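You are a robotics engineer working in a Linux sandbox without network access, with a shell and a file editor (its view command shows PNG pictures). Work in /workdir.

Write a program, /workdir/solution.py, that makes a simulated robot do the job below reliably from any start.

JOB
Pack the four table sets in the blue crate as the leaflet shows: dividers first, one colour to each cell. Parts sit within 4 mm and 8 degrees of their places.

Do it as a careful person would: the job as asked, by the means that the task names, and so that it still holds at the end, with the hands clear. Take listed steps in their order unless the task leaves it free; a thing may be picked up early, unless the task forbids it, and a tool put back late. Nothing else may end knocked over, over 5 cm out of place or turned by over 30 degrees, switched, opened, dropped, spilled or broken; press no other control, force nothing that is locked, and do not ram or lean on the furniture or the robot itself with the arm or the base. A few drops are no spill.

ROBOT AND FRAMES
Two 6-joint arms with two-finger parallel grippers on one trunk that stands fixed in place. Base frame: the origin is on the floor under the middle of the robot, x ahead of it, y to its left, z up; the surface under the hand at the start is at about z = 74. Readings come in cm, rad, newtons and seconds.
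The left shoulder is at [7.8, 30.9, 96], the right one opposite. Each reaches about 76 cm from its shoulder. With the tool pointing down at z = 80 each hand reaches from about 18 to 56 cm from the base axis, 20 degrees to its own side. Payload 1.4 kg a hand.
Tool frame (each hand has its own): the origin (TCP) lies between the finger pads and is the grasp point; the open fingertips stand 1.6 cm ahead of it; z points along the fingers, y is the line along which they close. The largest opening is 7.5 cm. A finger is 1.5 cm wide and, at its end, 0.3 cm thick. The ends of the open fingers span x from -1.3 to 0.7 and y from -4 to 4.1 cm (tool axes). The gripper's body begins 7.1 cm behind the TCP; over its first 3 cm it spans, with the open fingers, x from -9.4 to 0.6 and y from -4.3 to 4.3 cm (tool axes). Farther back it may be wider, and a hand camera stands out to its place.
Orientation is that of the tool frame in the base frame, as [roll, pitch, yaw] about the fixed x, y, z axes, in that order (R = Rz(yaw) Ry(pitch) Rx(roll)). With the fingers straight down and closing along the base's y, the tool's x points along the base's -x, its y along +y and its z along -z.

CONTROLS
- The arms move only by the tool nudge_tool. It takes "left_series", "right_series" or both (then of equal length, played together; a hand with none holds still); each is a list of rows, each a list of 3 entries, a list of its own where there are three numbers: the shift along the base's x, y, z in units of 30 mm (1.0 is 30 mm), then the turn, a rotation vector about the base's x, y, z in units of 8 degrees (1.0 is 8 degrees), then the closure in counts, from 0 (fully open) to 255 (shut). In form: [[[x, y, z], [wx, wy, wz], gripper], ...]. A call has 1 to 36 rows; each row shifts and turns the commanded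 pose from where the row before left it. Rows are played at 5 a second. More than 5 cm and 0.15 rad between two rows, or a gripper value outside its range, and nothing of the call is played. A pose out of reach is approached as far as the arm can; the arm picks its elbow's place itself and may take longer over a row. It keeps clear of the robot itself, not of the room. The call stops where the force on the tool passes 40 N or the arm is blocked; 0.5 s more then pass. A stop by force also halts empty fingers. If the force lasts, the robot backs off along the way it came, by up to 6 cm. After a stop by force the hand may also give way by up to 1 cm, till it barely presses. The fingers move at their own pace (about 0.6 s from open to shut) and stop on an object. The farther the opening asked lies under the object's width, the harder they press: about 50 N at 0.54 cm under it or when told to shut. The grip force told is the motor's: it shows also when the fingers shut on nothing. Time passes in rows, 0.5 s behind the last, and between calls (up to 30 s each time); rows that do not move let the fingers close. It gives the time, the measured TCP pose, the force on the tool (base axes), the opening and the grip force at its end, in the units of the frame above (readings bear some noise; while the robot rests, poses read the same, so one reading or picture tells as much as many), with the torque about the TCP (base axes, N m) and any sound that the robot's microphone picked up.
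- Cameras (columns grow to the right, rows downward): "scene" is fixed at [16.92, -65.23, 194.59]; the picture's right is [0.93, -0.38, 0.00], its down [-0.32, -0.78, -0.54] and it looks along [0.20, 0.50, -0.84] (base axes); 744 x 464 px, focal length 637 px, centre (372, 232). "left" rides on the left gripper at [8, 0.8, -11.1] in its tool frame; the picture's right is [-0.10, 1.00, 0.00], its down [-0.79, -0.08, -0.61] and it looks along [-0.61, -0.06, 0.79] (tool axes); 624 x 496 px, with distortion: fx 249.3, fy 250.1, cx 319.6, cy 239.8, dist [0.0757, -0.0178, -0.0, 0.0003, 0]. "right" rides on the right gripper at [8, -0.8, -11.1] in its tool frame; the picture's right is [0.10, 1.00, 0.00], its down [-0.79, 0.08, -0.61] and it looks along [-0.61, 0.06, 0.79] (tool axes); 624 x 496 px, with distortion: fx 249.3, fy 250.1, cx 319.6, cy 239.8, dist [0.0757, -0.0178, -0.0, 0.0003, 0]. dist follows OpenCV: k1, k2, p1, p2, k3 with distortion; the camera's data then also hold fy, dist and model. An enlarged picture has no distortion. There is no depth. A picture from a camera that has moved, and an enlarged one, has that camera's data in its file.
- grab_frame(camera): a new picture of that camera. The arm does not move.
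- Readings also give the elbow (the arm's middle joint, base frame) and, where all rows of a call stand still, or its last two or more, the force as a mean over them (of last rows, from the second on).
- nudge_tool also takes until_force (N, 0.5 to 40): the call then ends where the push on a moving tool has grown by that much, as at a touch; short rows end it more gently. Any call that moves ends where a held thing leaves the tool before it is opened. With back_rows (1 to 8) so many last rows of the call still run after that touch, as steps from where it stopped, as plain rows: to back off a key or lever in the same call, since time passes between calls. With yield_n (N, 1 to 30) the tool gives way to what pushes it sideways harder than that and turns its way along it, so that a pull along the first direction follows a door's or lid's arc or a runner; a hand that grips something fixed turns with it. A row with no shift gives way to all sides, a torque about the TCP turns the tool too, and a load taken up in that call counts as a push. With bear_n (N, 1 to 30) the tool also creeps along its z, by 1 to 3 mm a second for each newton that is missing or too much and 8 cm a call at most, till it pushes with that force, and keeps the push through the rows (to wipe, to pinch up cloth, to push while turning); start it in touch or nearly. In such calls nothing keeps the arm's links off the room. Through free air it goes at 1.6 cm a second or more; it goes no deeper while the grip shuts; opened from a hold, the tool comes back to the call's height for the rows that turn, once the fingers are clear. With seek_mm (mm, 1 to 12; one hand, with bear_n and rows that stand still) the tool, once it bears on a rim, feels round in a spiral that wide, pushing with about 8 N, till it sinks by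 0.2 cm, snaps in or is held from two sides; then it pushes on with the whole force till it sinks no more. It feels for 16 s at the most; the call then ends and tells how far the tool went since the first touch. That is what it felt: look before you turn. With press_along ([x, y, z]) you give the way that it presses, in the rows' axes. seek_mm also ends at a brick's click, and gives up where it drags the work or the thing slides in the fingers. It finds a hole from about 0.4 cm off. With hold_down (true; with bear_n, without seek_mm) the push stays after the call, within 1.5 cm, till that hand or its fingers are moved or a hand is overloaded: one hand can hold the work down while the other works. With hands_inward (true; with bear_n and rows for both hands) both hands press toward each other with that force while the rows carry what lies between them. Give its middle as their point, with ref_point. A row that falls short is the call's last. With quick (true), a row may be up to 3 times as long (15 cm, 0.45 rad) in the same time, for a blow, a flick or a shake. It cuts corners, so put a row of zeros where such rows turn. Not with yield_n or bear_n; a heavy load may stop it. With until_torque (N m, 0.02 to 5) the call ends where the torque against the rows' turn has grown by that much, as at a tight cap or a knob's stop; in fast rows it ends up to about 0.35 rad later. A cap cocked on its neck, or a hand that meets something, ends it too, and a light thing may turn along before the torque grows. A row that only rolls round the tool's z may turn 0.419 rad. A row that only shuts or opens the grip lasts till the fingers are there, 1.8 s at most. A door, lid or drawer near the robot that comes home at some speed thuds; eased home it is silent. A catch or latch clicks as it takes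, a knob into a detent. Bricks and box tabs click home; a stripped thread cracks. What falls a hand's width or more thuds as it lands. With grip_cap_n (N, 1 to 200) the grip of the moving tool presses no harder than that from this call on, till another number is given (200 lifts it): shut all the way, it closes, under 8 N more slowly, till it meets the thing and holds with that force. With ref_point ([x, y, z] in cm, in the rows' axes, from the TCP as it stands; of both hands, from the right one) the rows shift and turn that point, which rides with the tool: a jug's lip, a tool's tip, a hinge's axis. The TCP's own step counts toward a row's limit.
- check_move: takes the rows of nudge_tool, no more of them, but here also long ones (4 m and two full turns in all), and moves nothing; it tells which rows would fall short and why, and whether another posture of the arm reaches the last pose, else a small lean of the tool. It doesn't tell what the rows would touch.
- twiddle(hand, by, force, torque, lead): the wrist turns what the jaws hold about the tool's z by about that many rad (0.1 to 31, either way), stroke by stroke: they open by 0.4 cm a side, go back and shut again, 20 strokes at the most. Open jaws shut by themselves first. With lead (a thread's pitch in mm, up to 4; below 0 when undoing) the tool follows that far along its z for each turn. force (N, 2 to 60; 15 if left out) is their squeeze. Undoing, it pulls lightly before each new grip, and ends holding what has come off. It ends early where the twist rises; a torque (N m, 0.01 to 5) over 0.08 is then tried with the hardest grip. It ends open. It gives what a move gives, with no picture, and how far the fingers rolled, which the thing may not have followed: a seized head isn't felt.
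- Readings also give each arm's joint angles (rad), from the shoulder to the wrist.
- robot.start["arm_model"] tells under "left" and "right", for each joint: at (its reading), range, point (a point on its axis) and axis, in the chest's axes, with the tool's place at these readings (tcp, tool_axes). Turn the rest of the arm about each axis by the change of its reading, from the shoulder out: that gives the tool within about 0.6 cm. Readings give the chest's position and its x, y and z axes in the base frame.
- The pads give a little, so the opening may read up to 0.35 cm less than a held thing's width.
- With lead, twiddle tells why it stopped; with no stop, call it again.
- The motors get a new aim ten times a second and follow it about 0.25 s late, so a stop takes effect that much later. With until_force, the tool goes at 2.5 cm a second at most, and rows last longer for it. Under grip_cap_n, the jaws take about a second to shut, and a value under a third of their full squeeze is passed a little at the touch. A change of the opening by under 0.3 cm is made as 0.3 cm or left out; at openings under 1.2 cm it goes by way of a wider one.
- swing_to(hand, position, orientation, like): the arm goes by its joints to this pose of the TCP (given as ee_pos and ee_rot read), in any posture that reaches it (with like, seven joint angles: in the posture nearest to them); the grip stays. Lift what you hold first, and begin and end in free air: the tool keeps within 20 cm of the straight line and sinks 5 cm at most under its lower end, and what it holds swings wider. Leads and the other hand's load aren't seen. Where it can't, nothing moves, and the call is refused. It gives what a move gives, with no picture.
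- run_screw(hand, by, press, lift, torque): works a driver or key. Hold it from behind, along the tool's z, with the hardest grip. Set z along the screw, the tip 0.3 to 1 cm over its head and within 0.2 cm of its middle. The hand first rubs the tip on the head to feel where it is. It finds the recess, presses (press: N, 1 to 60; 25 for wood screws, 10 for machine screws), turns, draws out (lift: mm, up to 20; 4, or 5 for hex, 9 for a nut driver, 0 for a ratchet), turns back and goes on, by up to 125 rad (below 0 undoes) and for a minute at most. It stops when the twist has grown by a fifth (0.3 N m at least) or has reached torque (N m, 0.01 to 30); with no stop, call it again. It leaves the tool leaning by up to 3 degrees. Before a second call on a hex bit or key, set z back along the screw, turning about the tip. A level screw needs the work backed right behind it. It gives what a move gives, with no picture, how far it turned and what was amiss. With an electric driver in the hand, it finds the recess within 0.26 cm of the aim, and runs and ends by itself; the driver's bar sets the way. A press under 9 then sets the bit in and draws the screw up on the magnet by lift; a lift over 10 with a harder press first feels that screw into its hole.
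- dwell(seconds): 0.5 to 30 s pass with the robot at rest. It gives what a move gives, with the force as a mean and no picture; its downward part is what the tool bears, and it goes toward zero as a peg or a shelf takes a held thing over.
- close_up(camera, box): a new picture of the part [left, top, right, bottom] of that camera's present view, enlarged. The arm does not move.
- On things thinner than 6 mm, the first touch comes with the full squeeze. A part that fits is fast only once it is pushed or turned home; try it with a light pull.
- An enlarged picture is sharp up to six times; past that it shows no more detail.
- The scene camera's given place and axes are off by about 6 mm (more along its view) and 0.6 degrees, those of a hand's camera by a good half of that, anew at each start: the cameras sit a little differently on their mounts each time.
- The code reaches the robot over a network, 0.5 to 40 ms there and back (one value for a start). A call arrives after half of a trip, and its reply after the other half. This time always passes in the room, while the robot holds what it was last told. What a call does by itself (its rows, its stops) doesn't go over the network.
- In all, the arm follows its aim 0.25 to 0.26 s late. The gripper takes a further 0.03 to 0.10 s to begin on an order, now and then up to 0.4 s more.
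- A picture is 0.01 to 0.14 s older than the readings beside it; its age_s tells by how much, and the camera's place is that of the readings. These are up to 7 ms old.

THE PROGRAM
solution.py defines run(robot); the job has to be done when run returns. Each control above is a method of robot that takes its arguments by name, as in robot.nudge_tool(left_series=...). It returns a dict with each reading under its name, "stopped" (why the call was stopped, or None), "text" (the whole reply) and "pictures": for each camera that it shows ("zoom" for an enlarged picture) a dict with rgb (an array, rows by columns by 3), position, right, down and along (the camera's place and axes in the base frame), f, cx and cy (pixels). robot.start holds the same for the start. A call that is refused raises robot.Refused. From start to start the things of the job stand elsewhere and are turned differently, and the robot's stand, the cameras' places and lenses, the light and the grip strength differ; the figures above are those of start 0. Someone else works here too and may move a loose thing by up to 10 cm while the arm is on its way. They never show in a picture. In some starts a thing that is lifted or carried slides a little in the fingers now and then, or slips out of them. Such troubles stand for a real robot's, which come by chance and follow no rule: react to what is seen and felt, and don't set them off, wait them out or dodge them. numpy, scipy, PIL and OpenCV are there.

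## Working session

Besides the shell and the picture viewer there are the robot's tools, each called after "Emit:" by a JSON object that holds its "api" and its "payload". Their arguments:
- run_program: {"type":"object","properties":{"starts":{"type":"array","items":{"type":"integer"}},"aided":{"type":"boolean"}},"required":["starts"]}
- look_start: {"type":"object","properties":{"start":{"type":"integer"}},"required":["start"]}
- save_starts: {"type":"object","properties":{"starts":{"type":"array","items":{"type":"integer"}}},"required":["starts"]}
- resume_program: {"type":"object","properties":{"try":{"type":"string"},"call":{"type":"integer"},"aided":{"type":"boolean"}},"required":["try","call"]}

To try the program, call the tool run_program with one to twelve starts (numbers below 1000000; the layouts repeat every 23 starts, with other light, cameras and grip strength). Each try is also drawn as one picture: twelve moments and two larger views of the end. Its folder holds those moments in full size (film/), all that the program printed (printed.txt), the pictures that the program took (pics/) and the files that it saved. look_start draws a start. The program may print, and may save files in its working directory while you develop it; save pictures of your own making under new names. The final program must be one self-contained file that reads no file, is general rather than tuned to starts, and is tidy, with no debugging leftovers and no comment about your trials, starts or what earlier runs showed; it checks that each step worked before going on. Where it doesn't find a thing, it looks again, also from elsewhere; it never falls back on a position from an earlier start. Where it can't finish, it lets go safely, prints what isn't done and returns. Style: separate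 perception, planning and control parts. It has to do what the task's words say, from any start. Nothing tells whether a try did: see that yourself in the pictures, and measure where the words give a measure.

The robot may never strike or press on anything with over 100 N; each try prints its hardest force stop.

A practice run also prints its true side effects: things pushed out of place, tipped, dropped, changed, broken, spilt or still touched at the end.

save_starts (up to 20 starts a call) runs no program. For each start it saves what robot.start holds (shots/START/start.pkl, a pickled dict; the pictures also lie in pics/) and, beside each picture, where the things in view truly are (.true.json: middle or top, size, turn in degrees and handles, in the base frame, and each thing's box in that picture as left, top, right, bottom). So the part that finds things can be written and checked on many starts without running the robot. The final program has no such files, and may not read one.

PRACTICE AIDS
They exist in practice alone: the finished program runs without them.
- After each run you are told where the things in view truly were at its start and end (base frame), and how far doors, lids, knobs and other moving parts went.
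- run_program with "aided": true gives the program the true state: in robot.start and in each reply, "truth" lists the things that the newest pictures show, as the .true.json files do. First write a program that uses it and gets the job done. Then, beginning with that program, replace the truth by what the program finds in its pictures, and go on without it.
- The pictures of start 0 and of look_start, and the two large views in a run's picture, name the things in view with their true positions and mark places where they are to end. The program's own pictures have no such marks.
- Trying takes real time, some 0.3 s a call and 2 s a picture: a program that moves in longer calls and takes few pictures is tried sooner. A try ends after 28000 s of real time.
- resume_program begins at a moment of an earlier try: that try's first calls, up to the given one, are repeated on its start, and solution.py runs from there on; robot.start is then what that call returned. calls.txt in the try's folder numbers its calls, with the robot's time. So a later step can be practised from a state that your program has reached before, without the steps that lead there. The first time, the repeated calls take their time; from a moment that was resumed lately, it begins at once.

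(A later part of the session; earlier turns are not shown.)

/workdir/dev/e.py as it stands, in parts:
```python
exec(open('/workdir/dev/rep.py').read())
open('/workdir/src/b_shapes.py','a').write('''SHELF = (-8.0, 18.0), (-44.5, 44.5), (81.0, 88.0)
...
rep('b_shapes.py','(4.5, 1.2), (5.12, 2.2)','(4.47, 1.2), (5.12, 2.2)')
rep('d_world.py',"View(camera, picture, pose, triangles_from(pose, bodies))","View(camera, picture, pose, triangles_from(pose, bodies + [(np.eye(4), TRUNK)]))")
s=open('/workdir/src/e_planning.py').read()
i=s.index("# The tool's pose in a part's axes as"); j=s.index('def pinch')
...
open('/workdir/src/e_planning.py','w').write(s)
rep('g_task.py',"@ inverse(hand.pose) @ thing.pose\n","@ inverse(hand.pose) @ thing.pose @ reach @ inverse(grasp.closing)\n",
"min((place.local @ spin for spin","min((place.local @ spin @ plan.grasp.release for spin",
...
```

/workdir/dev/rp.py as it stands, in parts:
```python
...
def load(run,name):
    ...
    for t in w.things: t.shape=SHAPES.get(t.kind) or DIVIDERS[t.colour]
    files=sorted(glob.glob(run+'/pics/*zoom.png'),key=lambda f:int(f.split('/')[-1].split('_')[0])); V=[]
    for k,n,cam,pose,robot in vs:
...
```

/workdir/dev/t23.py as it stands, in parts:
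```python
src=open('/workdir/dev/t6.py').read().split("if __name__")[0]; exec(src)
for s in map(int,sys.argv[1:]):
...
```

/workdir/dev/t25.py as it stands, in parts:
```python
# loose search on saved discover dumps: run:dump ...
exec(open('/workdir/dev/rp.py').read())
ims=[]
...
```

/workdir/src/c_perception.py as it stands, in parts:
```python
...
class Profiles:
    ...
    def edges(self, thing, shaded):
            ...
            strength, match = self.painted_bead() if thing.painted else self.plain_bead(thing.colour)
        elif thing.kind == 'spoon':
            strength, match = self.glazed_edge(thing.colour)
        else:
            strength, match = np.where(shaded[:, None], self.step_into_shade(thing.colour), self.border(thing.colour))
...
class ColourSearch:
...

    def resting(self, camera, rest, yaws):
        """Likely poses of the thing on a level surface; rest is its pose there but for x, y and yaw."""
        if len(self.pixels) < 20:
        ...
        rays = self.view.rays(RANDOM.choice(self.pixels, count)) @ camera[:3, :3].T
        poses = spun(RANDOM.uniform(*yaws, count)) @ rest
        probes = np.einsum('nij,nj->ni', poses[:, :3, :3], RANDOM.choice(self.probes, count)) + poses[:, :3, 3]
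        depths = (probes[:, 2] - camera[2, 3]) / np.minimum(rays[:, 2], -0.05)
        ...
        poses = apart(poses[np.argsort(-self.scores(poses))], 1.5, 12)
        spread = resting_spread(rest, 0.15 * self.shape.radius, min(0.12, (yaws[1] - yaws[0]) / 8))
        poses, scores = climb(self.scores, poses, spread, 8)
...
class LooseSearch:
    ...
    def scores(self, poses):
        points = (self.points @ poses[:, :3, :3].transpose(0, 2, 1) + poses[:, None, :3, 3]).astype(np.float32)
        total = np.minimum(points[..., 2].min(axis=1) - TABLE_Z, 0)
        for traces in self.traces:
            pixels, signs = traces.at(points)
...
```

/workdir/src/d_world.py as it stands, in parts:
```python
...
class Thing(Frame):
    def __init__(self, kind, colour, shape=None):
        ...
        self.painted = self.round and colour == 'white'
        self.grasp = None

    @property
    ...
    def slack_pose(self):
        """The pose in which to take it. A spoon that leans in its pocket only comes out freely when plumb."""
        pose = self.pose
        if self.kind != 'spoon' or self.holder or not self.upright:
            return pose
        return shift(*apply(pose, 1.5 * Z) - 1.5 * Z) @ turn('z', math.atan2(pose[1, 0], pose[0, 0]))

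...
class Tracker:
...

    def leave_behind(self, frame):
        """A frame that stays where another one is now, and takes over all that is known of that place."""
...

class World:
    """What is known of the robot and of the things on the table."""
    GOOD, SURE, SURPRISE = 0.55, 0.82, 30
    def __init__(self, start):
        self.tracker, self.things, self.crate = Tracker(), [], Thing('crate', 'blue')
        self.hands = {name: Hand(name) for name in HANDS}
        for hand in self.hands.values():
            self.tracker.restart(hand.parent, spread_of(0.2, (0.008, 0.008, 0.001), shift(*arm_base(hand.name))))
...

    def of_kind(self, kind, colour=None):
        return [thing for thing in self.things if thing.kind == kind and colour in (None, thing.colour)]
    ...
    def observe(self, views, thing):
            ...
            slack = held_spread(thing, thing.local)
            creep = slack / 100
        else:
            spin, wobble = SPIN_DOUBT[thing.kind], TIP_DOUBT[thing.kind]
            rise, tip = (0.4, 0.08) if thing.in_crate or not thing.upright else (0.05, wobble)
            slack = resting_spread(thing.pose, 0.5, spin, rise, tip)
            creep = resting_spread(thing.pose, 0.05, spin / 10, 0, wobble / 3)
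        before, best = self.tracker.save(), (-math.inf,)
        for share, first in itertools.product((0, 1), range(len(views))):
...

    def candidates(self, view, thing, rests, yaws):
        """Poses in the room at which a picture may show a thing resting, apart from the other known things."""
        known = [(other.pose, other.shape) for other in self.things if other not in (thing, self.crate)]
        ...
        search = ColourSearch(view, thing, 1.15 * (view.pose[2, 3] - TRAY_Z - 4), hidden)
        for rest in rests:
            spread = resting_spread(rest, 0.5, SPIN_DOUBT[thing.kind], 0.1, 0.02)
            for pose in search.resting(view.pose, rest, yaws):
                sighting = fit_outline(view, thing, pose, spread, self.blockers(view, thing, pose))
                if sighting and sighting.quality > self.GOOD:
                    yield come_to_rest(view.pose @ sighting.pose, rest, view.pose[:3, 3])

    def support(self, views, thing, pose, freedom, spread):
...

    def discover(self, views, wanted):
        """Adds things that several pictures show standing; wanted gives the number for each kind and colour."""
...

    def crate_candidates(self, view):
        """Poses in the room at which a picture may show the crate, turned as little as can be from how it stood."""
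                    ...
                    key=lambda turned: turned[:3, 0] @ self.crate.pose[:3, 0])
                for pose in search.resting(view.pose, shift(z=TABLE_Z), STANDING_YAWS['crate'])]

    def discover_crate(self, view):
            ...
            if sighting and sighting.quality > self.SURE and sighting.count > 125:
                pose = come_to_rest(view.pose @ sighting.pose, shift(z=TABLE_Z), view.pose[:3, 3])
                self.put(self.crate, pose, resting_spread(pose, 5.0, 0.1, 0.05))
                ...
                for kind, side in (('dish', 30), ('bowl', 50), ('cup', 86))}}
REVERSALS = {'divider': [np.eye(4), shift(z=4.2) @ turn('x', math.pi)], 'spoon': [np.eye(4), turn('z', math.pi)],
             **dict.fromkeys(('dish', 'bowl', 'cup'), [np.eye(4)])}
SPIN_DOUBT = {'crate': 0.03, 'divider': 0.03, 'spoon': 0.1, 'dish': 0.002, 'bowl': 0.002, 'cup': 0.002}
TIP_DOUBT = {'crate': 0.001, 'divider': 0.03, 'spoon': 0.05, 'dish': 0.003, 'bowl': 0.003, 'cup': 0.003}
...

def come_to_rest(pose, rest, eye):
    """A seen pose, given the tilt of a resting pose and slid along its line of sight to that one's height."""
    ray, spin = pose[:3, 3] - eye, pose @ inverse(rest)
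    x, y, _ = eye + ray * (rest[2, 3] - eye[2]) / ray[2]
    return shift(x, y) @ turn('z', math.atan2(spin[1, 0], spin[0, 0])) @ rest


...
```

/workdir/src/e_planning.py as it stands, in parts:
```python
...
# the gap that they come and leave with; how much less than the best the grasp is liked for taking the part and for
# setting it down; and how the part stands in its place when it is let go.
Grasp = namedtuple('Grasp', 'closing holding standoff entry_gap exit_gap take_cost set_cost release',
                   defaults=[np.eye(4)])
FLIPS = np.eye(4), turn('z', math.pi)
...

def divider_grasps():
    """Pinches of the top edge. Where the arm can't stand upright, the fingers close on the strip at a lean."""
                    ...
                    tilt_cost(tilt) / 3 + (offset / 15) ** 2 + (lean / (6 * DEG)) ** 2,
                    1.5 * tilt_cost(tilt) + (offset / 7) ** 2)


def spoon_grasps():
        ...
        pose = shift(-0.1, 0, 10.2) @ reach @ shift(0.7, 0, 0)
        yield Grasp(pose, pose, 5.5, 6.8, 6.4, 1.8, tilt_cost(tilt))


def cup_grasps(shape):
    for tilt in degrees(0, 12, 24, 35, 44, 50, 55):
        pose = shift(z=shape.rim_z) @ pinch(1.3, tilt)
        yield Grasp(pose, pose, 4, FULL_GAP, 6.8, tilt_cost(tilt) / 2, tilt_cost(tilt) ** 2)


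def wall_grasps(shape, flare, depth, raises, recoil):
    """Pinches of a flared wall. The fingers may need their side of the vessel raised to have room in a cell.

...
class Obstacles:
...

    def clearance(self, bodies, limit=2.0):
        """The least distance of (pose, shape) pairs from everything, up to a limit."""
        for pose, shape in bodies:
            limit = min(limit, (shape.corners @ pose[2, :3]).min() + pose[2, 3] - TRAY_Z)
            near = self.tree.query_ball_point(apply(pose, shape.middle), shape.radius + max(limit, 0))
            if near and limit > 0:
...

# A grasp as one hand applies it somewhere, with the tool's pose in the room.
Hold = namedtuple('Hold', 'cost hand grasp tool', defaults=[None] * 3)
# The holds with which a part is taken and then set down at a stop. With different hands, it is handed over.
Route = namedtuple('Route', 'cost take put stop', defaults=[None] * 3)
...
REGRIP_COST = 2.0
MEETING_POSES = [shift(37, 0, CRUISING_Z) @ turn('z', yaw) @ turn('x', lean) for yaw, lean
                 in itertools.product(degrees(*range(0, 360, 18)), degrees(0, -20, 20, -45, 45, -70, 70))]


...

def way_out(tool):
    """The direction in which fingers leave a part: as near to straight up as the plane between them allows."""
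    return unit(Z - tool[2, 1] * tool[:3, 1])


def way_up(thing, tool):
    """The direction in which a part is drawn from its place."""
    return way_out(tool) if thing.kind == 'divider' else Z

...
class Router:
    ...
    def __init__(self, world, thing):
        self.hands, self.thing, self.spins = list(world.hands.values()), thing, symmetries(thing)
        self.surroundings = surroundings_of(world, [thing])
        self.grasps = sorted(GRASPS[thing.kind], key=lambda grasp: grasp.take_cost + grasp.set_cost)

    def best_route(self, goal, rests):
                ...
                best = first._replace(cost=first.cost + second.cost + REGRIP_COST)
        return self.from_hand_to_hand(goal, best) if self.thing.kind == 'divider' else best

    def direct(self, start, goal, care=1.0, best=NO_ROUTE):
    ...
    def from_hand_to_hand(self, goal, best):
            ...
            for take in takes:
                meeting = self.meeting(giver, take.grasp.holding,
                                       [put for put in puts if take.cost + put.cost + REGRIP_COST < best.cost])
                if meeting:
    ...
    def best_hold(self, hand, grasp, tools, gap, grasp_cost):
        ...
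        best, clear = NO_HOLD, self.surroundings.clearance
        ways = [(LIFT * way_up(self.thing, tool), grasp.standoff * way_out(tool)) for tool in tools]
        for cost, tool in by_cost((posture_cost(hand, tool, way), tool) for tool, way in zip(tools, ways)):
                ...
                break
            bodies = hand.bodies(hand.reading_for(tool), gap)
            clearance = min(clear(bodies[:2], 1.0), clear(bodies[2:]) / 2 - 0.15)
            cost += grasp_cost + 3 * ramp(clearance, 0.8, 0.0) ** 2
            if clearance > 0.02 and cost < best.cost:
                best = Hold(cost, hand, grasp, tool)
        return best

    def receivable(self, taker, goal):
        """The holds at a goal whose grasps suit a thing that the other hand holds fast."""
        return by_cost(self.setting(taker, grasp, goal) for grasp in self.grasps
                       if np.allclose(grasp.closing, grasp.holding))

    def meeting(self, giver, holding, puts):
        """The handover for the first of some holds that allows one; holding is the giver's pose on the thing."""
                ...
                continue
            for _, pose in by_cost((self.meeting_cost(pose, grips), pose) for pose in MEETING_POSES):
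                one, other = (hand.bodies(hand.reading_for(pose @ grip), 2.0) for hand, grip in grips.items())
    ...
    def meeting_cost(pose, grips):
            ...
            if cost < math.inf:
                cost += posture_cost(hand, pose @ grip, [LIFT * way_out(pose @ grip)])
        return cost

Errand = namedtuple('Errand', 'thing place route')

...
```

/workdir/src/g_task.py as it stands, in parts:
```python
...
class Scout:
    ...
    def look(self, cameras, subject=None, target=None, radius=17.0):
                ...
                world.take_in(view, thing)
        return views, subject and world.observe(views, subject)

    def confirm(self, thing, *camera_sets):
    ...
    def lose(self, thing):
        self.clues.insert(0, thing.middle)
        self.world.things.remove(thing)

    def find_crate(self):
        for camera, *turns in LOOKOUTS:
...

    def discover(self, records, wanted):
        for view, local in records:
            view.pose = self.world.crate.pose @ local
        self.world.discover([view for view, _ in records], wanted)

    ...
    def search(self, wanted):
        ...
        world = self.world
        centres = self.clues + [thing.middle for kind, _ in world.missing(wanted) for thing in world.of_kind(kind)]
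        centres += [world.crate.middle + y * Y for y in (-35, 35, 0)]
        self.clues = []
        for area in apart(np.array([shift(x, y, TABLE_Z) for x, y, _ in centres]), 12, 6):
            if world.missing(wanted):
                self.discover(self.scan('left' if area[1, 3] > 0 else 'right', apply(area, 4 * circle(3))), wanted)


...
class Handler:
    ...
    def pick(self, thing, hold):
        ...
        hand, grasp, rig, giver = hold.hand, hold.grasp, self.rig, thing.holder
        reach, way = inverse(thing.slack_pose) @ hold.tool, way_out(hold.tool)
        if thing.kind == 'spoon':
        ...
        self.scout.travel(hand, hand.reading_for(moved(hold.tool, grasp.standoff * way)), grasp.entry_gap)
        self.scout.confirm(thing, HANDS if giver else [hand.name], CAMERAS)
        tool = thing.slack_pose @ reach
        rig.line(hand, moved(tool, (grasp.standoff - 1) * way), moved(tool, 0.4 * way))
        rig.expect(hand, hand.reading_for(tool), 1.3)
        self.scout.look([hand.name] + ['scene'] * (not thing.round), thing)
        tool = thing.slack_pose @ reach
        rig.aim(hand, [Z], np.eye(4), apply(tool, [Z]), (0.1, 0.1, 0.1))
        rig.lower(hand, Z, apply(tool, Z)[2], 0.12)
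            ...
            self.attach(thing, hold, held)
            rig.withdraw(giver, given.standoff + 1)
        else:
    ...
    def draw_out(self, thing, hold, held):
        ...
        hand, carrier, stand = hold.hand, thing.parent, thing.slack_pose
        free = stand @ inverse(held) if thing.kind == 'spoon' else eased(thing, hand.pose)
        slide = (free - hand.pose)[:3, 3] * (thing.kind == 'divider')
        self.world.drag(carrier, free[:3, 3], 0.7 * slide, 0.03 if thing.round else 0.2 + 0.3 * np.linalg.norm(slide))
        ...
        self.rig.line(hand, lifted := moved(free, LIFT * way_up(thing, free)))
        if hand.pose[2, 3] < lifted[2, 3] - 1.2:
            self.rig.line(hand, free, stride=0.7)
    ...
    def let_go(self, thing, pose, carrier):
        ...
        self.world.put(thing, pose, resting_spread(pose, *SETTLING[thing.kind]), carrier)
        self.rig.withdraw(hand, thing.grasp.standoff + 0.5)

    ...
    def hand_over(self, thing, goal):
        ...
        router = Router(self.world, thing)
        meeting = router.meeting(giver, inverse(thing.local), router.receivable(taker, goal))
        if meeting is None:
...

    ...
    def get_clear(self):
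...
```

View /tmp/t.jpg

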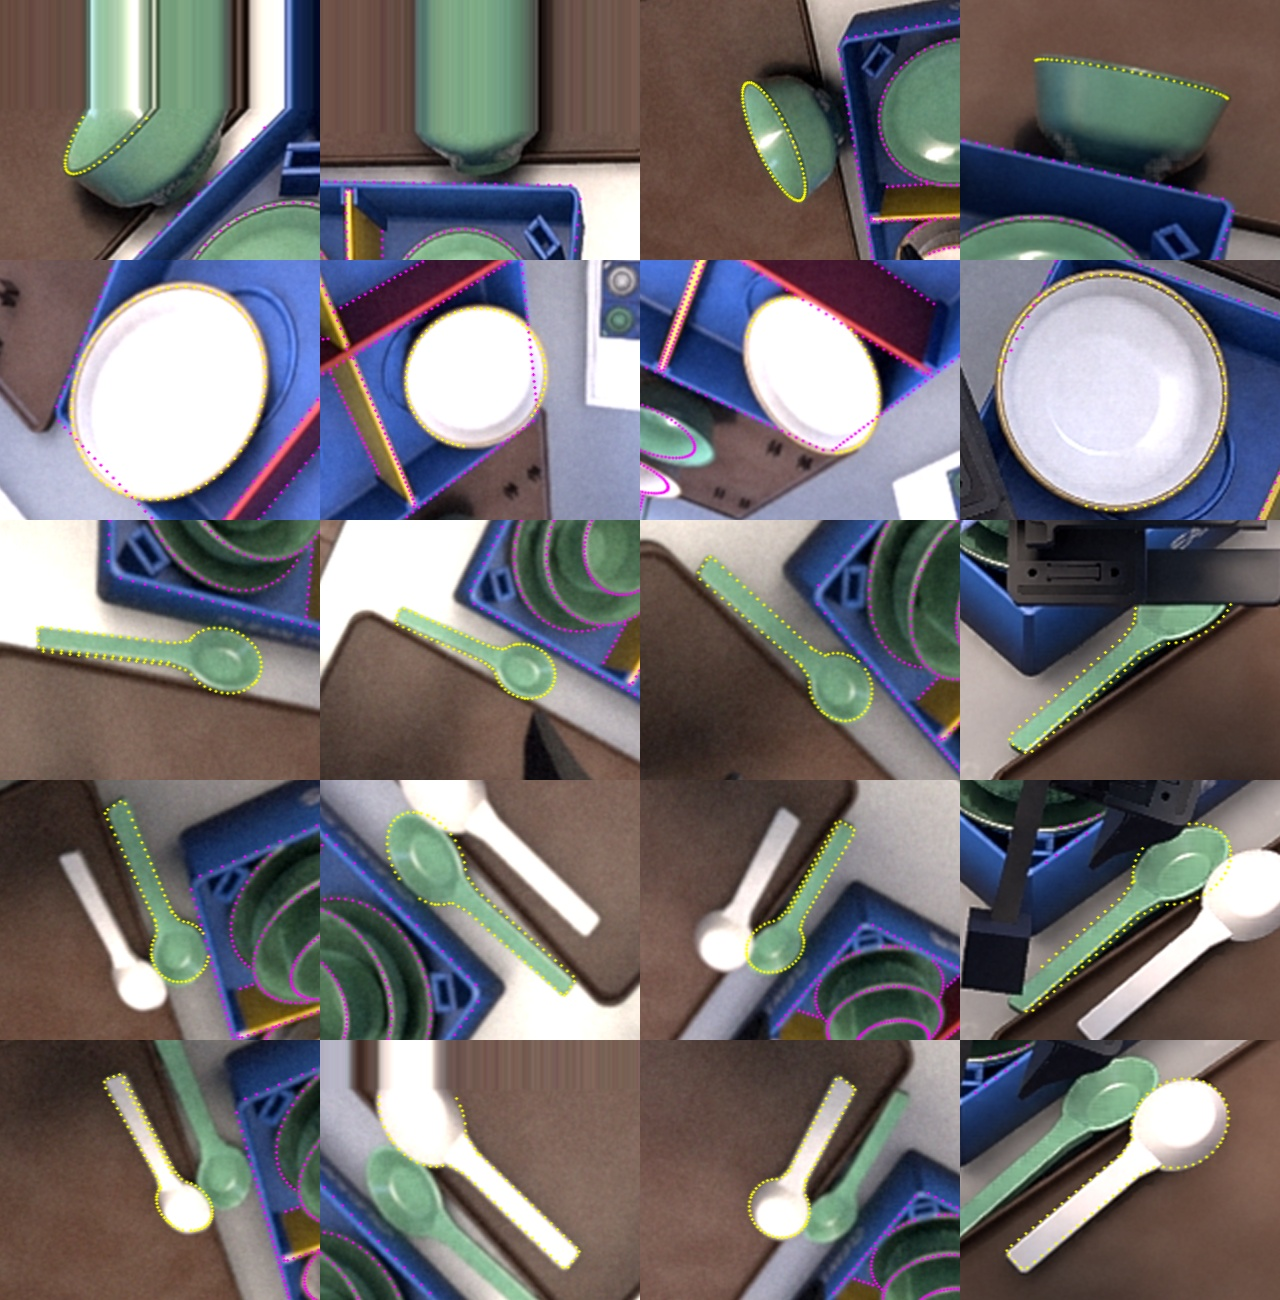

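```bash
cd /workdir && python3 - <<'E'
exec(open('/workdir/dev/rep.py').read())
rep('c_perception.py','''        total = np.minimum(points[..., 2].min(axis=1) - TABLE_Z, 0)
''','''        overturned = isinstance(self.shape, Vessel) & (poses[:, 2, 2] < -0.3)
        total = np.minimum(points[..., 2].min(axis=1) - TABLE_Z, 0) - overturned
''')
s=open('src/d_world.py').read()
a=s.index('    def discover(self, views, wanted):'); b=s.index('    def crate_candidates(self')
s=s[:a]+'''    def standing_finds(self, views, kind, colour):
        thing = Thing(kind, colour)
        for pose in apart(np.array([pose for view in views for pose in self.candidates(view, thing)]), 0.7, 20):
            support, pose = self.support(views, thing, pose, resting_spread(pose, 1.0, SPIN_DOUBT[kind]),
                                         resting_spread(pose, 0.35, SPIN_DOUBT[kind], 0.25, 0.025))
            yield Find(support, kind, colour, pose, False)

    def fallen_finds(self, views, kind, colour, centre):
        thing = Thing(kind, colour)
        for pose in LooseSearch(views, thing, self.things, centre).candidates(ATTITUDES[kind]):
            for size in (0.3, 0.15, 0.15):
                spread = loose_spread(thing.shape, size)
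                support, pose = self.support(views, thing, pose, 9 * spread, spread)
            yield Find(support - 0.15, kind, colour, pose, True)

    def discover(self, views, wanted, centre=None):
        """Adds missing parts that several pictures show standing on a tray, or else lying anyhow near a centre."""
        finds = []
        for kind, colour in self.missing(wanted):
            finds += self.standing_finds(views, kind, colour)
            if centre is not None:
                finds += self.fallen_finds(views, kind, colour, centre)
        for support, kind, colour, pose, fallen in sorted(finds, key=lambda find: -find.support):
            thing, clash = Thing(kind, colour), mistakable if fallen else overlap
            if (support > 0.2 and self.missing(wanted)[kind, colour]
                    and not any(clash(thing, pose, other) for other in self.things)):
                standing = resting_spread(pose, 0.4, SPIN_DOUBT[kind], 0.05, TIP_DOUBT[kind])
                self.put(thing, pose, loose_spread(thing.shape, 0.25) if fallen else standing, self.carrier_at(pose[:3, 3]))
                thing.conviction = 2.0 if fallen and not thing.round else math.inf

    def reconsider(self, view, thing):
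        """Weighs whether a part that has fallen is really the other way round, if a picture can tell."""
        pose = inverse(view.pose) @ thing.pose
        across, along, _ = abs(unit(inverse(pose)[:3, 3] - thing.shape.middle))
        if thing.conviction > 40 or (across > 0.5 if thing.kind == 'spoon' else along < 0.5):
            return
        reversal = REVERSALS[thing.kind]
        sightings = [self.fit(view, thing, option, loose_spread(thing.shape, 0.1)) for option in (pose, pose @ reversal)]
        if all(sightings):
            misses, reversed_misses = ((1 - sighting.quality) * sighting.count + sighting.surprise / 4
                                       for sighting in sightings)
            thing.conviction += reversed_misses - misses
        if thing.conviction < 0:
            thing.conviction = 2 - thing.conviction
            self.tracker.turn(thing, reversal)

'''+s[b:]
open('src/d_world.py','w').write(s)
rep('d_world.py','''    def candidates(self, view, thing, rests, yaws):
        """Poses in the room at which a picture may show a thing resting, apart from the other known things."""''',
'''    def candidates(self, view, thing):
        """Poses in the room at which a picture may show a thing standing, apart from the other known things."""''',
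'''        for rest in rests:
            spread = resting_spread(rest, 0.5, SPIN_DOUBT[thing.kind], 0.1, 0.02)
            for pose in search.resting(view.pose, rest, yaws):
                sighting = fit_outline(view, thing, pose, spread, self.blockers(view, thing, pose))
                if sighting and sighting.quality > self.GOOD:
                    yield come_to_rest(view.pose @ sighting.pose, rest, view.pose[:3, 3])
''','''        spread = resting_spread(np.eye(4), 0.5, SPIN_DOUBT[thing.kind], 0.1, 0.02)
        for pose in search.standing(view.pose, TRAY_Z, STANDING_YAWS[thing.kind]):
            sighting = fit_outline(view, thing, pose, spread, self.blockers(view, thing, pose))
            if sighting and sighting.quality > self.GOOD:
                yield stood_at(TRAY_Z, view.pose @ sighting.pose, view.pose[:3, 3])
''','''search.resting(view.pose, shift(z=TABLE_Z), STANDING''','''search.standing(view.pose, TABLE_Z, STANDING''',
'''come_to_rest(view.pose @ sighting.pose, shift(z=TABLE_Z), view.pose[:3, 3])''','''stood_at(TABLE_Z, view.pose @ sighting.pose, view.pose[:3, 3])''',
'''def come_to_rest(pose, rest, eye):
    """A seen pose, given the tilt of a resting pose and slid along its line of sight to that one's height."""
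    ray, spin = pose[:3, 3] - eye, pose @ inverse(rest)
    x, y, _ = eye + ray * (rest[2, 3] - eye[2]) / ray[2]
    return shift(x, y) @ turn('z', math.atan2(spin[1, 0], spin[0, 0])) @ rest
''','''def stood_at(height, pose, eye):
    """A seen pose, set upright and slid along its line of sight to a height."""
    ray = pose[:3, 3] - eye
    return shift(*eye + ray * (height - eye[2]) / ray[2]) @ turn('z', math.atan2(pose[1, 0], pose[0, 0]))
''','''REVERSALS = {'divider': [np.eye(4), shift(z=4.2) @ turn('x', math.pi)], 'spoon': [np.eye(4), turn('z', math.pi)],
             **dict.fromkeys(('dish', 'bowl', 'cup'), [np.eye(4)])}
''','''REVERSALS = {'divider': shift(z=4.2) @ turn('x', math.pi), 'spoon': turn('z', math.pi)}
''','''class World:
    """What''','''Find = namedtuple('Find', 'support kind colour pose fallen')


class World:
    """What''','''    def leave_behind(self, frame):''','''    def turn(self, frame, change):
        """Changes a frame's pose, and keeps what is known of its errors."""
        frame.local, block, matrix = frame.local @ change, self.blocks[frame], adjoint(inverse(change))
        self.covariance[block] = matrix @ self.covariance[block]
        self.covariance[:, block] = self.covariance[:, block] @ matrix.T

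    def leave_behind(self, frame):''','''        self.grasp = None
''','''        self.grasp, self.conviction = None, math.inf
''','''        """The pose in which to take it. A spoon that leans in its pocket only comes out freely when plumb."""
        pose = self.pose
        if self.kind != 'spoon' or self.holder or not self.upright:
            return pose
        return shift''','''        """The pose in which to take it. A spoon must be plumb to leave its pocket, and level to leave the table."""
        pose = self.pose
        if self.kind != 'spoon' or self.holder:
            return pose
        if not self.upright:
            return pose @ turn('z', math.atan(pose[2, 1] / pose[2, 0]) if abs(pose[2, 0]) > 0.85 else 0)
        return shift''','''            creep = slack / 100
        else:
            spin, wobble = SPIN_DOUBT[thing.kind], TIP_DOUBT[thing.kind]
            rise, tip = (0.4, 0.08) if thing.in_crate or not thing.upright else (0.05, wobble)
''','''            creep = slack / 100
        elif not thing.upright:
            slack, creep = loose_spread(thing.shape, 0.4), loose_spread(thing.shape, 0.04)
        else:
            spin, wobble = SPIN_DOUBT[thing.kind], TIP_DOUBT[thing.kind]
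            rise, tip = (0.4, 0.08) if thing.in_crate else (0.05, wobble)
''','''    def of_kind(self, kind''','''    def shake(self, point):
        """Doubts where the parts stand that are near a point at which something has fallen."""
        for thing in self.things:
            if thing.round and not thing.holder and np.linalg.norm((thing.middle - point)[:2]) < 13:
                self.tracker.loosen(thing, resting_spread(thing.pose, 0.3, 0))

    def of_kind(self, kind''','''        self.tracker, self.things, self.crate = Tracker(), [], Thing('crate', 'blue')
''','''        self.tracker, self.things, self.crate = Tracker(), [], Thing('crate', 'blue')
        self.mishaps = []
''')
rep('c_perception.py','''    def resting(self, camera, rest, yaws):
        """Likely poses of the thing on a level surface; rest is its pose there but for x, y and yaw."""''','''    def standing(self, camera, height, yaws):
        """Likely poses of the thing, standing at a height and turned within a range of yaws."""''',
'''count)) @ rest
''','''count)) @ shift(z=height)
''','''resting_spread(rest, 0.15''','''resting_spread(np.eye(4), 0.15''')
rep('e_planning.py','''# setting it down; and how the part stands in its place when it is let go.
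Grasp = namedtuple('Grasp', 'closing holding standoff entry_gap exit_gap take_cost set_cost release',
                   defaults=[np.eye(4)])''','''# setting it down; how the part stands in its place when it is let go; and from which of its sides the fingers come.
Grasp = namedtuple('Grasp', 'closing holding standoff entry_gap exit_gap take_cost set_cost release side',
                   defaults=[np.eye(4), Z])''',
'''def divider_grasps():''','''def flat_grasps(middles, across, normal, width):
    """Grasps by the fingertips from edge to edge, for a part that lies flat. They are only good for a handover."""
    for middle, side, flip, tilt in itertools.product(middles, (normal, -normal), FLIPS, degrees(4, 20)):
        face = shift(*middle)
        face[:3, :3] = np.column_stack([np.cross(across, side), across, side])
        pose = face @ shift(z=-0.45) @ flip @ FINGERS_DOWN @ turn('y', -tilt) @ shift(z=-1.5)
        yield Grasp(pose, pose, 4, width + 1.7, width + 1.7, 4 + tilt, math.inf, side=side)


def divider_grasps():''',
'''                    1.5 * tilt_cost(tilt) + (offset / 7) ** 2)
''','''                    1.5 * tilt_cost(tilt) + (offset / 7) ** 2)
    yield from flat_grasps([(x, 0, 2.1) for x in (-4, 4, -8, 8)], Z, Y, 4.2)
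''','''        yield Grasp(pose, pose, 5.5, 6.8, 6.4, 1.8, tilt_cost(tilt))
''','''        yield Grasp(pose, pose, 5.5, 6.8, 6.4, 1.8, tilt_cost(tilt))
    yield from flat_grasps([3 * Z, 4.5 * Z, 1.5 * Z], Y, X, 1.1)
''','''def cup_grasps(shape):
''','''def cup_grasps(shape):
    """Grasps across the rim. With the most slanted ones, a cup that lies on its side can be stood up."""
''','''tilt_cost(tilt) / 2, tilt_cost(tilt) ** 2)
''','''tilt_cost(tilt) / 2, tilt_cost(tilt) ** 2)
    for tilt in degrees(-54, -47, 40, 46, 51):
        pose = shift(z=shape.rim_z - 0.3) @ FINGERS_DOWN @ turn('y', -tilt) @ shift(0.7, 0, 0)
        yield Grasp(pose, pose, 4, FULL_GAP, 6.8, 3, 12, side=-pose[:3, 2])
''','''# A grasp as one hand applies it somewhere, with the tool's pose in the room.
Hold = namedtuple('Hold', 'cost hand grasp tool', defaults=[None] * 3)
''','''# A grasp as one hand applies it, with the tool's pose in the room. Without a pose, the hand just keeps the part.
Hold = namedtuple('Hold', 'cost hand grasp tool', defaults=[None] * 3)
''','''MEETING_POSES = [shift(37, 0, CRUISING_Z) @ turn('z', yaw) @ turn('x', lean) for yaw, lean
                 in itertools.product(degrees(*range(0, 360, 18)), degrees(0, -20, 20, -45, 45, -70, 70))]
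''','''MEETING_POSES = {kind: [shift(37, 0, CRUISING_Z) @ turn('z', yaw) @ turn(axis, lean) @ shift(z=-height)
                        for yaw in degrees(*range(0, 360, 18)) for lean in degrees(0, -20, 20, -45, 45, -70, 70)]
                 for kind, axis, height in (('divider', 'x', 0), ('spoon', 'y', 6))}
''','''def way_out(tool):
    """The direction in which fingers leave a part: as near to straight up as the plane between them allows."""
    return unit(Z - tool[2, 1] * tool[:3, 1])
''','''def way_out(tool, grasp=None):
    """The direction in which fingers leave: as near to their grasp's side, or to straight up, as their pads allow."""
    return tool[:3, :3] @ unit((grasp.side @ grasp.closing[:3, :3] if grasp else tool[2, :3]) * (1, 0, 1))
''','''    return way_out(tool) if thing.kind == 'divider' else Z''','''    return way_out(tool) if thing.kind == 'divider' and thing.upright else Z''',
'''        self.surroundings = surroundings_of(world, [thing])
''','''        self.surroundings, self.mishaps = surroundings_of(world, [thing]), world.mishaps
''','''        return self.from_hand_to_hand(goal, best) if self.thing.kind == 'divider' else best
''','''        if self.thing.kind == 'divider' or self.thing.kind == 'spoon' and not best.take:
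            return self.from_hand_to_hand(goal, best)
        return best
''','''                meeting = self.meeting(giver, take.grasp.holding,
''','''                meeting = self.meeting(giver, inverse(self.thing.local) if self.thing.holder else take.grasp.holding,
''','''grasp.standoff * way_out(tool)) for tool in tools]''','''grasp.standoff * way_out(tool, grasp)) for tool in tools]''',
'''            bodies = hand.bodies(hand.reading_for(tool), gap)
            clearance = min(clear(bodies[:2], 1.0), clear(bodies[2:]) / 2 - 0.15)
            cost += grasp_cost + 3 * ramp(clearance, 0.8, 0.0) ** 2
''','''            bodies = hand.bodies(hand.reading_for(tool), gap)
            floor = TABLE_Z - 1.5 if grasp.set_cost == math.inf else TRAY_Z
            clearance = min(clear(bodies[:2], 1.0, floor), clear(bodies[2:]) / 2 - 0.15)
            repeats = sum(np.linalg.norm(twist_between(tool, mishap) * (1, 1, 1, 4, 4, 4)) < 2 for mishap in self.mishaps)
            cost += grasp_cost + 3 * ramp(clearance, 0.8, 0.0) ** 2 + 1.5 * repeats
''','''        """The holds at a goal whose grasps suit a thing that the other hand holds fast."""
        return by_cost(self.setting(taker, grasp, goal) for grasp in self.grasps
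                       if np.allclose(grasp.closing, grasp.holding))
''','''        """The holds that suit a thing which the other hand holds fast. For one that has fallen, any will do."""
        grasps = [grasp for grasp in self.grasps if grasp.take_cost < 1.5 and np.allclose(grasp.closing, grasp.holding)]
        fallen = self.thing.grasp.set_cost == math.inf if self.thing.holder else not self.thing.upright
        return by_cost([self.setting(taker, grasp, goal) for grasp in grasps]
                       + [Hold(10 + grasp.set_cost, taker, grasp) for grasp in grasps if fallen])
''','''            for _, pose in by_cost((self.meeting_cost(pose, grips), pose) for pose in MEETING_POSES):''','''            for _, pose in by_cost((self.meeting_cost(pose, grips), pose) for pose in MEETING_POSES[self.thing.kind]):''',
'''[LIFT * way_out(pose @ grip)])''','''[LIFT * pose[:3, 2], -LIFT / 2 * (pose @ grip)[:3, 2]])''',
'''    def clearance(self, bodies, limit=2.0):''','''    def clearance(self, bodies, limit=2.0, floor=TRAY_Z):''','''pose[2, 3] - TRAY_Z)
''','''pose[2, 3] - floor)
''')
rep('f_control.py','''    def withdraw(self, hand, distance):
        """Draws open fingers off a part."""
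        self.line(hand, moved(hand.pose, distance * way_out(hand.pose)))
''','''    def withdraw(self, hand, grasp):
        """Draws open fingers off a part."""
        self.line(hand, moved(hand.pose, (grasp.standoff + 0.7) * way_out(hand.pose, grasp)))
''')
rep('g_task.py','''        return views, subject and world.observe(views, subject)
''','''        for view in views if subject else ():
            world.reconsider(view, subject)
        return views, subject and world.observe(views, subject)
''','''        self.world.things.remove(thing)
''','''        self.world.things.remove(thing)
        self.world.shake(thing.middle)
''','''    def discover(self, records, wanted):''','''    def discover(self, records, wanted, centre=None):''','''for view, _ in records], wanted)''','''for view, _ in records], wanted, centre)''',
'''        centres = self.clues + [thing.middle for kind, _ in world.missing(wanted) for thing in world.of_kind(kind)]
        centres += [world.crate.middle + y * Y for y in (-35, 35, 0)]
        self.clues = []
        for area in apart(np.array([shift(x, y, TABLE_Z) for x, y, _ in centres]), 12, 6):
            if world.missing(wanted):
                self.discover(self.scan('left' if area[1, 3] > 0 else 'right', apply(area, 4 * circle(3))), wanted)
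''','''        clues = self.clues[:world.missing(wanted).total()]
        centres = clues + [clue + 13 * offset for clue in clues for offset in circle(3)]
        centres += [thing.middle for kind, _ in world.missing(wanted) for thing in world.of_kind(kind)]
        centres += [world.crate.middle + y * Y for y in (-35, 35, 0)]
        for area in apart(np.array([shift(x, y, TABLE_Z) for x, y, _ in centres]), 12, 8):
            if world.missing(wanted):
                records = self.scan('left' if area[1, 3] > 0 else 'right', apply(area, 4 * circle(3)))
                self.discover(records, wanted, area[:3, 3] if clues else None)
''','''@ hold.tool, way_out(hold.tool)''','''@ hold.tool, way_out(hold.tool, grasp)''',
'''        if thing.kind == 'spoon':
            self.scout.look(['scene'], thing)
''','''
        def tool_as_seen():
            if np.linalg.norm(rotation_vector(inverse(hold.tool) @ thing.slack_pose @ reach)) > 30 * DEG:
                raise Setback(f'the {thing} is turned otherwise than it seemed')
            return thing.slack_pose @ reach

        if thing.kind == 'spoon':
            self.scout.look(['scene'], thing)
''','''CAMERAS)
        tool = thing.slack_pose @ reach
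''','''CAMERAS)
        tool = tool_as_seen()
''','''(not thing.round), thing)
        tool = thing.slack_pose @ reach
''','''(not thing.round or not thing.upright), thing)
        tool = tool_as_seen()
''','''rig.withdraw(giver, given.standoff + 1)''','''rig.withdraw(giver, given)''','''self.rig.withdraw(hand, thing.grasp.standoff + 0.5)''','''self.rig.withdraw(hand, thing.grasp)''',
'''        free = stand @ inverse(held) if thing.kind == 'spoon' else eased(thing, hand.pose)
''','''        pocketed = thing.upright and not thing.round
        free = stand @ inverse(held) if pocketed and thing.kind == 'spoon' else eased(thing, hand.pose)
''','''        if hand.pose[2, 3] < lifted[2, 3] - 1.2:''','''        if pocketed and hand.pose[2, 3] < lifted[2, 3] - 1.2:''',
'''        self.scout.make_room(taker, [meeting.put.tool], goal.pose[:3, 3] + 4 * Z)
''','''        if meeting.put.tool is not None:
            self.scout.make_room(taker, [meeting.put.tool], goal.pose[:3, 3] + 4 * Z)
''','''        self.handler.put_down(thing, stop, put)
''','''        if put.tool is not None:
            self.handler.put_down(thing, stop, put)
''','''            if hand.pose[2, 3] < CRUISING_Z - 2:
''','''            if hand.pose[2, 3] < CRUISING_Z - 2:
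                self.world.mishaps.append(hand.pose)
''')
s=open('src/z_dev.py').read()
s=s.replace("def _(o, p, r, wanted):\n    old = list(p.world.things); o(p, r, wanted);","def _(o, p, r, wanted, *a):\n    old = list(p.world.things); o(p, r, wanted, *a);").replace("'%s %s' % (_nm(t), t.pose[:3, 3].round(1))","'%s %s' % (_nm(t), t.pose[:3, 3].round(1)) + (' ' + _truth_rel(p.world, t) if len(old) > 12 else '')")
s=s.replace("@_wrap(Setback, '__init__')","""@_wrap(World, 'reconsider')
def _(o, w, v, t):
    c, l = t.conviction, t.local; o(w, v, t)
    if c != t.conviction: _log('  FLIP?', v.camera, '%.1f -> %.1f' % (c, t.conviction), 'FLIPPED' * (l is not t.local))
@_wrap(Setback, '__init__')""")
open('src/z_dev.py','w').write(s)
s=open('dev/rp.py').read()
s=s.replace("    files=sorted","    for t in w.things: vars(t).setdefault('conviction',math.inf)\n    vars(w).setdefault('mishaps',[])\n    files=sorted")
open('dev/rp.py','w').write(s)
E
sh dev/build.sh; python3 --version; cat dev/t6.py; ls runs/023_start47/ck* | tr '\n' ' ' | sed 's/runs.023_start47.//g'
```

```text
2555 solution.py
Python 3.13.15
exec(open('/workdir/dev/h.py').read())
def truth_world(s):
    st=pickle.load(open(f'/workdir/shots/{s}/start.pkl','rb')); w=World(st)
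    for t in json.load(open(f'/workdir/shots/{s}/pics/000_scene.true.json'))['things']:
        k,c,T=truth_pose(t); w.put(Thing(k,c),T,spread_of(.1,.01))
    w.crate=w.things[0]
    y=w.of_kind('divider','yellow')[0].pose@turn('z',90*DEG)
    if y[0,0]<0: y=y@turn('z',math.pi)
    for k,c,T in [('bowl',c,y@shift(a,b)) for c,a,b in(('white',-22,9.5),('green',-9.8,9.5),('green',-22,-2.3),('white',-9.8,-2.3))]+[('spoon',c,y@shift(a,-12.8)) for c,a in(('white',-23.85),('green',-18.25),('white',-12.65),('green',-7.05))]+[('cup','green',shift(*(a*w.of_kind('cup','white')[0].pose[:3,3]+(1-a)*w.of_kind('cup','white')[1].pose[:3,3]))) for a in(1/3,2/3)]:
        if all(np.linalg.norm(t.pose[:3,3]-T[:3,3])>5 for t in w.of_kind(k,c)): w.put(Thing(k,c),T,spread_of(.1,.01))
    return w
def gs(h): return '(o%.0f t%.0f l%.0f e%.2f)'%(h.grasp.holding[0,3],180-tilt_of(h.grasp.holding)/DEG,abs(math.asin(h.tool[2,1]))/DEG,h.hand.reading_for(h.tool)[2])
def packer(w):
    p=Packer.__new__(Packer); p.world=w; p.steps=leaflet_steps(w.crate); p.latest=None; p.handler=Handler(w,None,None); return p
if __name__=='__main__':
  for s in map(int,sys.argv[2:]):
    w=truth_world(s); t0=time.time(); out=''; p=packer(w)
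    while (pl:=p.open_places()):
        t,g,_=p.choose(pl); o=' '+t.kind[0]
        if t.kind[:3] in sys.argv[1]:
          for rests in (p.rests_for(t.kind),[]):
            c=Router(w,t).best_route(g,rests)
            if not c.take: o+='XXXX'; break
            o+='%s%.1f'%(c.take.hand.name[0].upper(),c.take.cost+c.put.cost)+'H'*(c.put.hand is not c.take.hand)
            if t.kind=='divider': o+=gs(c.take)+gs(c.put)*(c.put.hand is not c.take.hand)
            elif t.kind=='spoon': o+='e'*(c.take.grasp.entry_gap>5)
            elif t.kind=='cup': o+='t%.0f'%(180-tilt_of(c.take.grasp.holding)/DEG)
            if c.stop is g: break
            w.put(t,c.stop.pose,spread_of(.1,.01),c.stop.parent); o+='>'
          out+=o
        if t.parent is None: p.handler.vacated.append((t.kind,Frame(t.pose)))
        w.put(t,g.pose,spread_of(.1,.01),w.crate)
    print(s,w.crate.pose[:2,3].round().astype(int),out,'%.0fs'%(time.time()-t0),flush=True)
ck037.pkl ck168.pkl ck231.pkl ck255.pkl ck277.pkl ck304.pkl ck325.pkl ck333.pkl ck367.pkl ck396.pkl ck425.pkl ck449.pkl ck482.pkl ck510.pkl ck531.pkl ck555.pkl ck616.pkl ck649.pkl ck684.pkl 
```

```bash
cd /workdir && python3 - <<'E'
exec(open('/workdir/dev/rep.py').read())
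s=open('src/e_planning.py').read()
a=s.index('    def meeting(self, giver'); b=s.index('Errand = namedtuple')
s=s[:a]+'''    def meeting(self, giver, grasp, puts):
        """The handover from a giver's grasp for the first of some holds that allows one."""
        holding = inverse(self.thing.local) if self.thing.holder else grasp.holding
        given = Obstacles(giver.head(holding, grasp.exit_gap))
        for put, spin in itertools.product(puts, self.spins):
            taking = spin @ put.grasp.holding
            if given.clearance(put.hand.head(taking, put.grasp.entry_gap), 4.0, -math.inf) < 3.5:
                continue
            grips = (giver, grasp, holding), (put.hand, put.grasp, taking)
            for _, pose in by_cost((self.meeting_cost(pose, grips), pose) for pose in MEETING_POSES[self.thing.kind]):
                one, other = (hand.bodies(hand.reading_for(pose @ grip), 2.0) for hand, _, grip in grips)
                if min(Obstacles(one).clearance(other, 4.0), self.surroundings.clearance(one + other, 4.0)) > 3:
                    return Meeting(pose @ holding, taking, put)
        return None

    @staticmethod
    def meeting_cost(pose, grips):
        cost = 0.3 * tilt_of(pose)
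        for hand, grasp, grip in grips:
            if cost < math.inf:
                cost += posture_cost(hand, pose @ grip, [LIFT * way_out(pose @ grip, grasp)])
        return cost


'''+s[b:]
open('src/e_planning.py','w').write(s)
rep('e_planning.py','''self.meeting(giver, inverse(self.thing.local) if self.thing.holder else take.grasp.holding,''','''self.meeting(giver, take.grasp,''')
rep('g_task.py','router.meeting(giver, inverse(thing.local), ','router.meeting(giver, thing.grasp, ')
E
cat > dev/t26.py <<'E'
# plan from random fallen poses
exec(open('/workdir/dev/t6.py').read().split("if __name__")[0])
rng=np.random.default_rng(1)
for kind in sys.argv[1].split(','):
  for s in map(int,sys.argv[2:]):
    w=truth_world(s); t0=time.time(); out=''; p=packer(w); n=0
    for g in p.places:
        t=next(t for t in w.of_kind(g.kind,g.colour) if t.parent is None)
        p.handler.vacated.append((t.kind,Frame(t.pose)))
        if g.kind==kind: break
        w.put(t,g.pose,spread_of(.1,.01),w.crate)
    home=t.pose.copy(); S=surroundings_of(w,[t])
    for k in range(8):
        while 1:
            a=rng.uniform(0,.5); c=home[:3,3]*(1-a)+a*g.pose[:3,3]+rng.normal(0,3.5,3)
            P=turn('z',rng.uniform(0,6.3))@(ATTITUDES[kind][2] if t.round else ATTITUDES[kind][k%len(ATTITUDES[kind])])
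            P=moved(P,c-apply(P,t.shape.middle)); P=moved(P,(TRAY_Z-apply(P,t.shape.corners)[:,2].min())*Z)
            if S.clearance([(P,t.shape)],1,0)>0.1: break
        w.put(t,P,spread_of(.1,.01)); o=' '
        for leg in range(3):
            c=Router(w,t).best_route(g,p.rests_for(kind))
            if not c.take: o+='XXXX'; break
            o+='%s%.1f'%(c.take.hand.name[0].upper(),c.take.cost+c.put.cost)+'H'*(c.put.hand is not c.take.hand)
            if c.put.tool is None:
                t.grasp=c.put.grasp; w.put(t,c.put.hand.pose@inverse(t.grasp.holding),spread_of(.1,.01),c.put.hand); o+='>'; continue
            if c.stop is g: break
            w.put(t,c.stop.pose,spread_of(.1,.01),c.stop.parent); o+='>'
        out+=o
    print(kind,s,w.crate.pose[:2,3].round().astype(int),out,'%.0fs'%(time.time()-t0),flush=True)
E
(python3 dev/t26.py spoon,bowl,dish 0 2 7 16 > /tmp/o1 2>&1 &  python3 dev/t26.py cup,divider 0 2 7 16 > /tmp/o2 2>&1; wait; cat /tmp/o1 /tmp/o2)
```

```text
spoon 0 [44 12]  R6.3H XXXX R4.9H XXXX XXXX XXXX XXXX XXXX 3s
spoon 2 [51  7]  R5.6H XXXX XXXX XXXX R7.0H XXXX XXXX XXXX 2s
spoon 7 [50 27]  XXXX XXXX XXXX XXXX XXXX XXXX XXXX XXXX 2s
spoon 16 [54 27]  XXXX XXXX XXXX XXXX XXXX XXXX XXXX XXXX 4s
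bowl 0 [44 12]  R0.2>L0.0 R0.2>L0.0 L0.0 L0.0 R0.2>L0.0 L0.0 L0.0 L0.0 6s
bowl 2 [51  7]  L0.8 L0.3 L0.0 R0.5>L0.0 R0.5>L0.0 R0.2>L0.0 L0.0 R0.3>L0.0 8s
bowl 7 [50 27]  L0.0 L0.0 R0.2>L0.0 L0.3 L0.0 R0.7>L0.0 XXXX R0.2>L0.0 8s
bowl 16 [54 27]  L0.3 L0.0 L0.7 XXXX L0.0 L0.0 L0.0 XXXX 5s
dish 0 [44 12]  L0.0 L0.0 L0.0 L0.0 L0.0 L0.0 L0.0 L0.0 0s
dish 2 [51  7]  L0.0 L0.0 L0.2 L0.0 L0.2 L0.0 L0.0 L0.2 0s
dish 7 [50 27]  L0.0 L0.0 L0.0 L0.0 L0.0 L0.0 L0.0 L0.0 0s
dish 16 [54 27]  L0.0 L0.2 L0.0 L0.0 L0.0 L0.2 L0.0 L0.0 0s
cup 0 [44 12]  L4.8>L0.0 XXXX L16.5>L0.0 XXXX L4.2>L0.0 XXXX L5.2>L0.0 L2.4>L0.0 11s
cup 2 [51  7]  XXXX L9.9>L0.3 XXXX L3.3 XXXX XXXX L3.4 XXXX 8s
cup 7 [50 27]  XXXX XXXX XXXX L4.2>L0.2 XXXX XXXX L6.8>L0.2 XXXX 10s
cup 16 [54 27]  XXXX XXXX XXXX XXXX XXXX XXXX XXXX XXXX 12s
divider 0 [44 12]  XXXX XXXX XXXX XXXX XXXX XXXX XXXX R9.3H 9s
divider 2 [51  7]  XXXX XXXX XXXX XXXX XXXX XXXX XXXX XXXX 6s
divider 7 [50 27]  XXXX XXXX XXXX XXXX XXXX XXXX XXXX XXXX 6s
divider 16 [54 27]  XXXX XXXX XXXX XXXX XXXX XXXX XXXX XXXX 7s
```

```bash
cd /workdir && python3 - <<'E'
s=open('dev/t26.py').read()
s=s.replace("if not c.take: o+='XXXX'; break","""if not c.take:
                R=Router(w,t); T=[(h,gr,t.slack_pose@sp@gr.closing) for h in R.hands for gr in R.grasps for sp in R.spins if t.round or gr.set_cost==math.inf]
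                T=[(h,gr,x) for h,gr,x in T if x[2,2]<-.6]
                o+='X(%.0f,%.0f y%.0f reach%d take%d)'%(*t.middle[:2],math.atan2(*t.pose[1::-1,0 if kind=='divider' else 2])/DEG,sum(posture_cost(h,x,[LIFT*Z,4*way_out(x,gr)])<99 for h,gr,x in T),sum(R.taking(h,gr,t).cost<99 for h in R.hands for gr in R.grasps)); break""")
open('dev/t26.py','w').write(s)
E
(python3 dev/t26.py spoon,divider 0 7  > /tmp/o1 2>&1 &  python3 dev/t26.py cup 0 2 16 > /tmp/o2 2>&1; wait; cat /tmp/o1 /tmp/o2); sed -n 111,153p src/a_base.py
```

```text
spoon 0 [44 12]  R6.3H X(40,-18 y-170 reach6 take6) R4.9H X(42,-20 y-85 reach11 take7) X(44,-7 y-13 reach12 take12) X(44,-13 y170 reach6 take6) X(50,-22 y-139 reach5 take1) X(49,-8 y-157 reach4 take3) 4s
spoon 7 [50 27]  X(45,-1 y-57 reach18 take18) X(48,-2 y116 reach14 take6) X(50,-1 y69 reach6 take6) X(40,-11 y-10 reach10 take0) X(46,-8 y-58 reach16 take13) X(44,-8 y168 reach7 take4) X(49,-13 y-147 reach4 take0) X(47,-17 y140 reach6 take0) 4s
divider 0 [44 12]  X(56,-17 y88 reach16 take0) X(54,-17 y103 reach30 take0) X(65,-11 y-69 reach0 take0) X(56,-17 y-96 reach16 take0) X(54,-16 y-102 reach14 take0) X(65,-9 y-74 reach0 take0) X(56,-16 y82 reach16 take0) X(55,-15 y-100 reach14 take0) 12s
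divider 7 [50 27]  X(70,-8 y-96 reach0 take0) X(58,-4 y96 reach0 take0) X(60,-9 y100 reach0 take0) X(62,1 y85 reach0 take0) X(59,-7 y101 reach0 take0) X(62,-4 y91 reach0 take0) X(56,11 y1 reach10 take0) X(63,11 y4 reach4 take0) 9s
cup 0 [44 12]  L4.8>L0.0 X(53,48 y80 reach0 take0) L16.5>L0.0 X(60,44 y-130 reach10 take0) L4.2>L0.0 X(55,43 y-164 reach12 take0) L5.2>L0.0 L2.4>L0.0 12s
cup 2 [51  7]  X(63,39 y-93 reach17 take0) L9.9>L0.3 X(56,33 y71 reach1 take0) L3.3 X(60,40 y-33 reach0 take0) X(54,33 y-47 reach0 take0) L3.4 X(61,41 y49 reach0 take0) 9s
cup 16 [54 27]  X(60,63 y77 reach0 take0) X(59,60 y-42 reach0 take0) X(73,50 y-57 reach0 take0) L4.2>L0.6 X(58,59 y36 reach0 take0) X(59,59 y118 reach3 take0) X(58,60 y-46 reach0 take0) X(60,60 y-29 reach0 take0) 10s
def arm_base(hand):
    return np.array([6.0, 30.0 * SIDE[hand], 96.0])


def link_frames(hand, q):
    """The poses of the upper arm, the forearm, the wrist link and the tool."""
    side = SIDE[hand]
    upper = shift(*arm_base(hand)) @ turn('z', -side * q[0]) @ shift(SHOULDER_OFFSET) @ turn('y', q[1])
    fore = upper @ shift(z=UPPER_ARM) @ turn('y', q[2] - math.pi / 2)
    wrist = fore @ shift(*FOREARM) @ turn('y', q[3])
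    flange = wrist @ shift(WRIST_LINK) @ turn('z', side * (q[4] - math.pi / 2)) @ turn('x', -side * q[5])
    return upper, fore, wrist, flange @ WRIST_TO_TOOL


def tool_at(hand, q):
    return link_frames(hand, q)[3]


def joints_for(hand, tool):
    """The joint angles that give a tool pose, whatever their limits. If it is too far away, the arm is straight."""
    side = SIDE[hand]
    flange = tool @ TOOL_TO_WRIST
    centre = flange[:3, 3] - arm_base(hand)
    azimuth = math.atan2(centre[1], centre[0])
    in_plane = turn('z', -azimuth) @ flange
    yaw = math.asin(min(1.0, max(-1.0, in_plane[1, 0])))
    pitch = math.atan2(-in_plane[2, 0], in_plane[0, 0])
    out = math.hypot(centre[0], centre[1]) - SHOULDER_OFFSET - WRIST_LINK * math.cos(pitch)
    up = centre[2] + WRIST_LINK * math.sin(pitch)
    forearm = math.hypot(*FOREARM)
    cosine = (out ** 2 + up ** 2 - UPPER_ARM ** 2 - forearm ** 2) / (2 * UPPER_ARM * forearm)
    bend = math.acos(min(1.0, max(-1.0, cosine)))
    shoulder = math.atan2(out, up) - math.atan2(forearm * math.sin(bend), UPPER_ARM + forearm * cosine)
    elbow = bend + math.atan2(FOREARM[2], FOREARM[0])
    roll = turn('z', -yaw) @ turn('y', -pitch) @ in_plane
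    return np.array([-side * azimuth, shoulder, elbow, pitch - shoulder - elbow + math.pi / 2,
                     math.pi / 2 + side * yaw, -side * math.atan2(roll[2, 1], roll[1, 1])])


def joint_room(q):
    """How far the joints are from their nearest limit; negative beyond it."""
    return min((q - JOINT_LOW).min(), (JOINT_HIGH - q).min())
```

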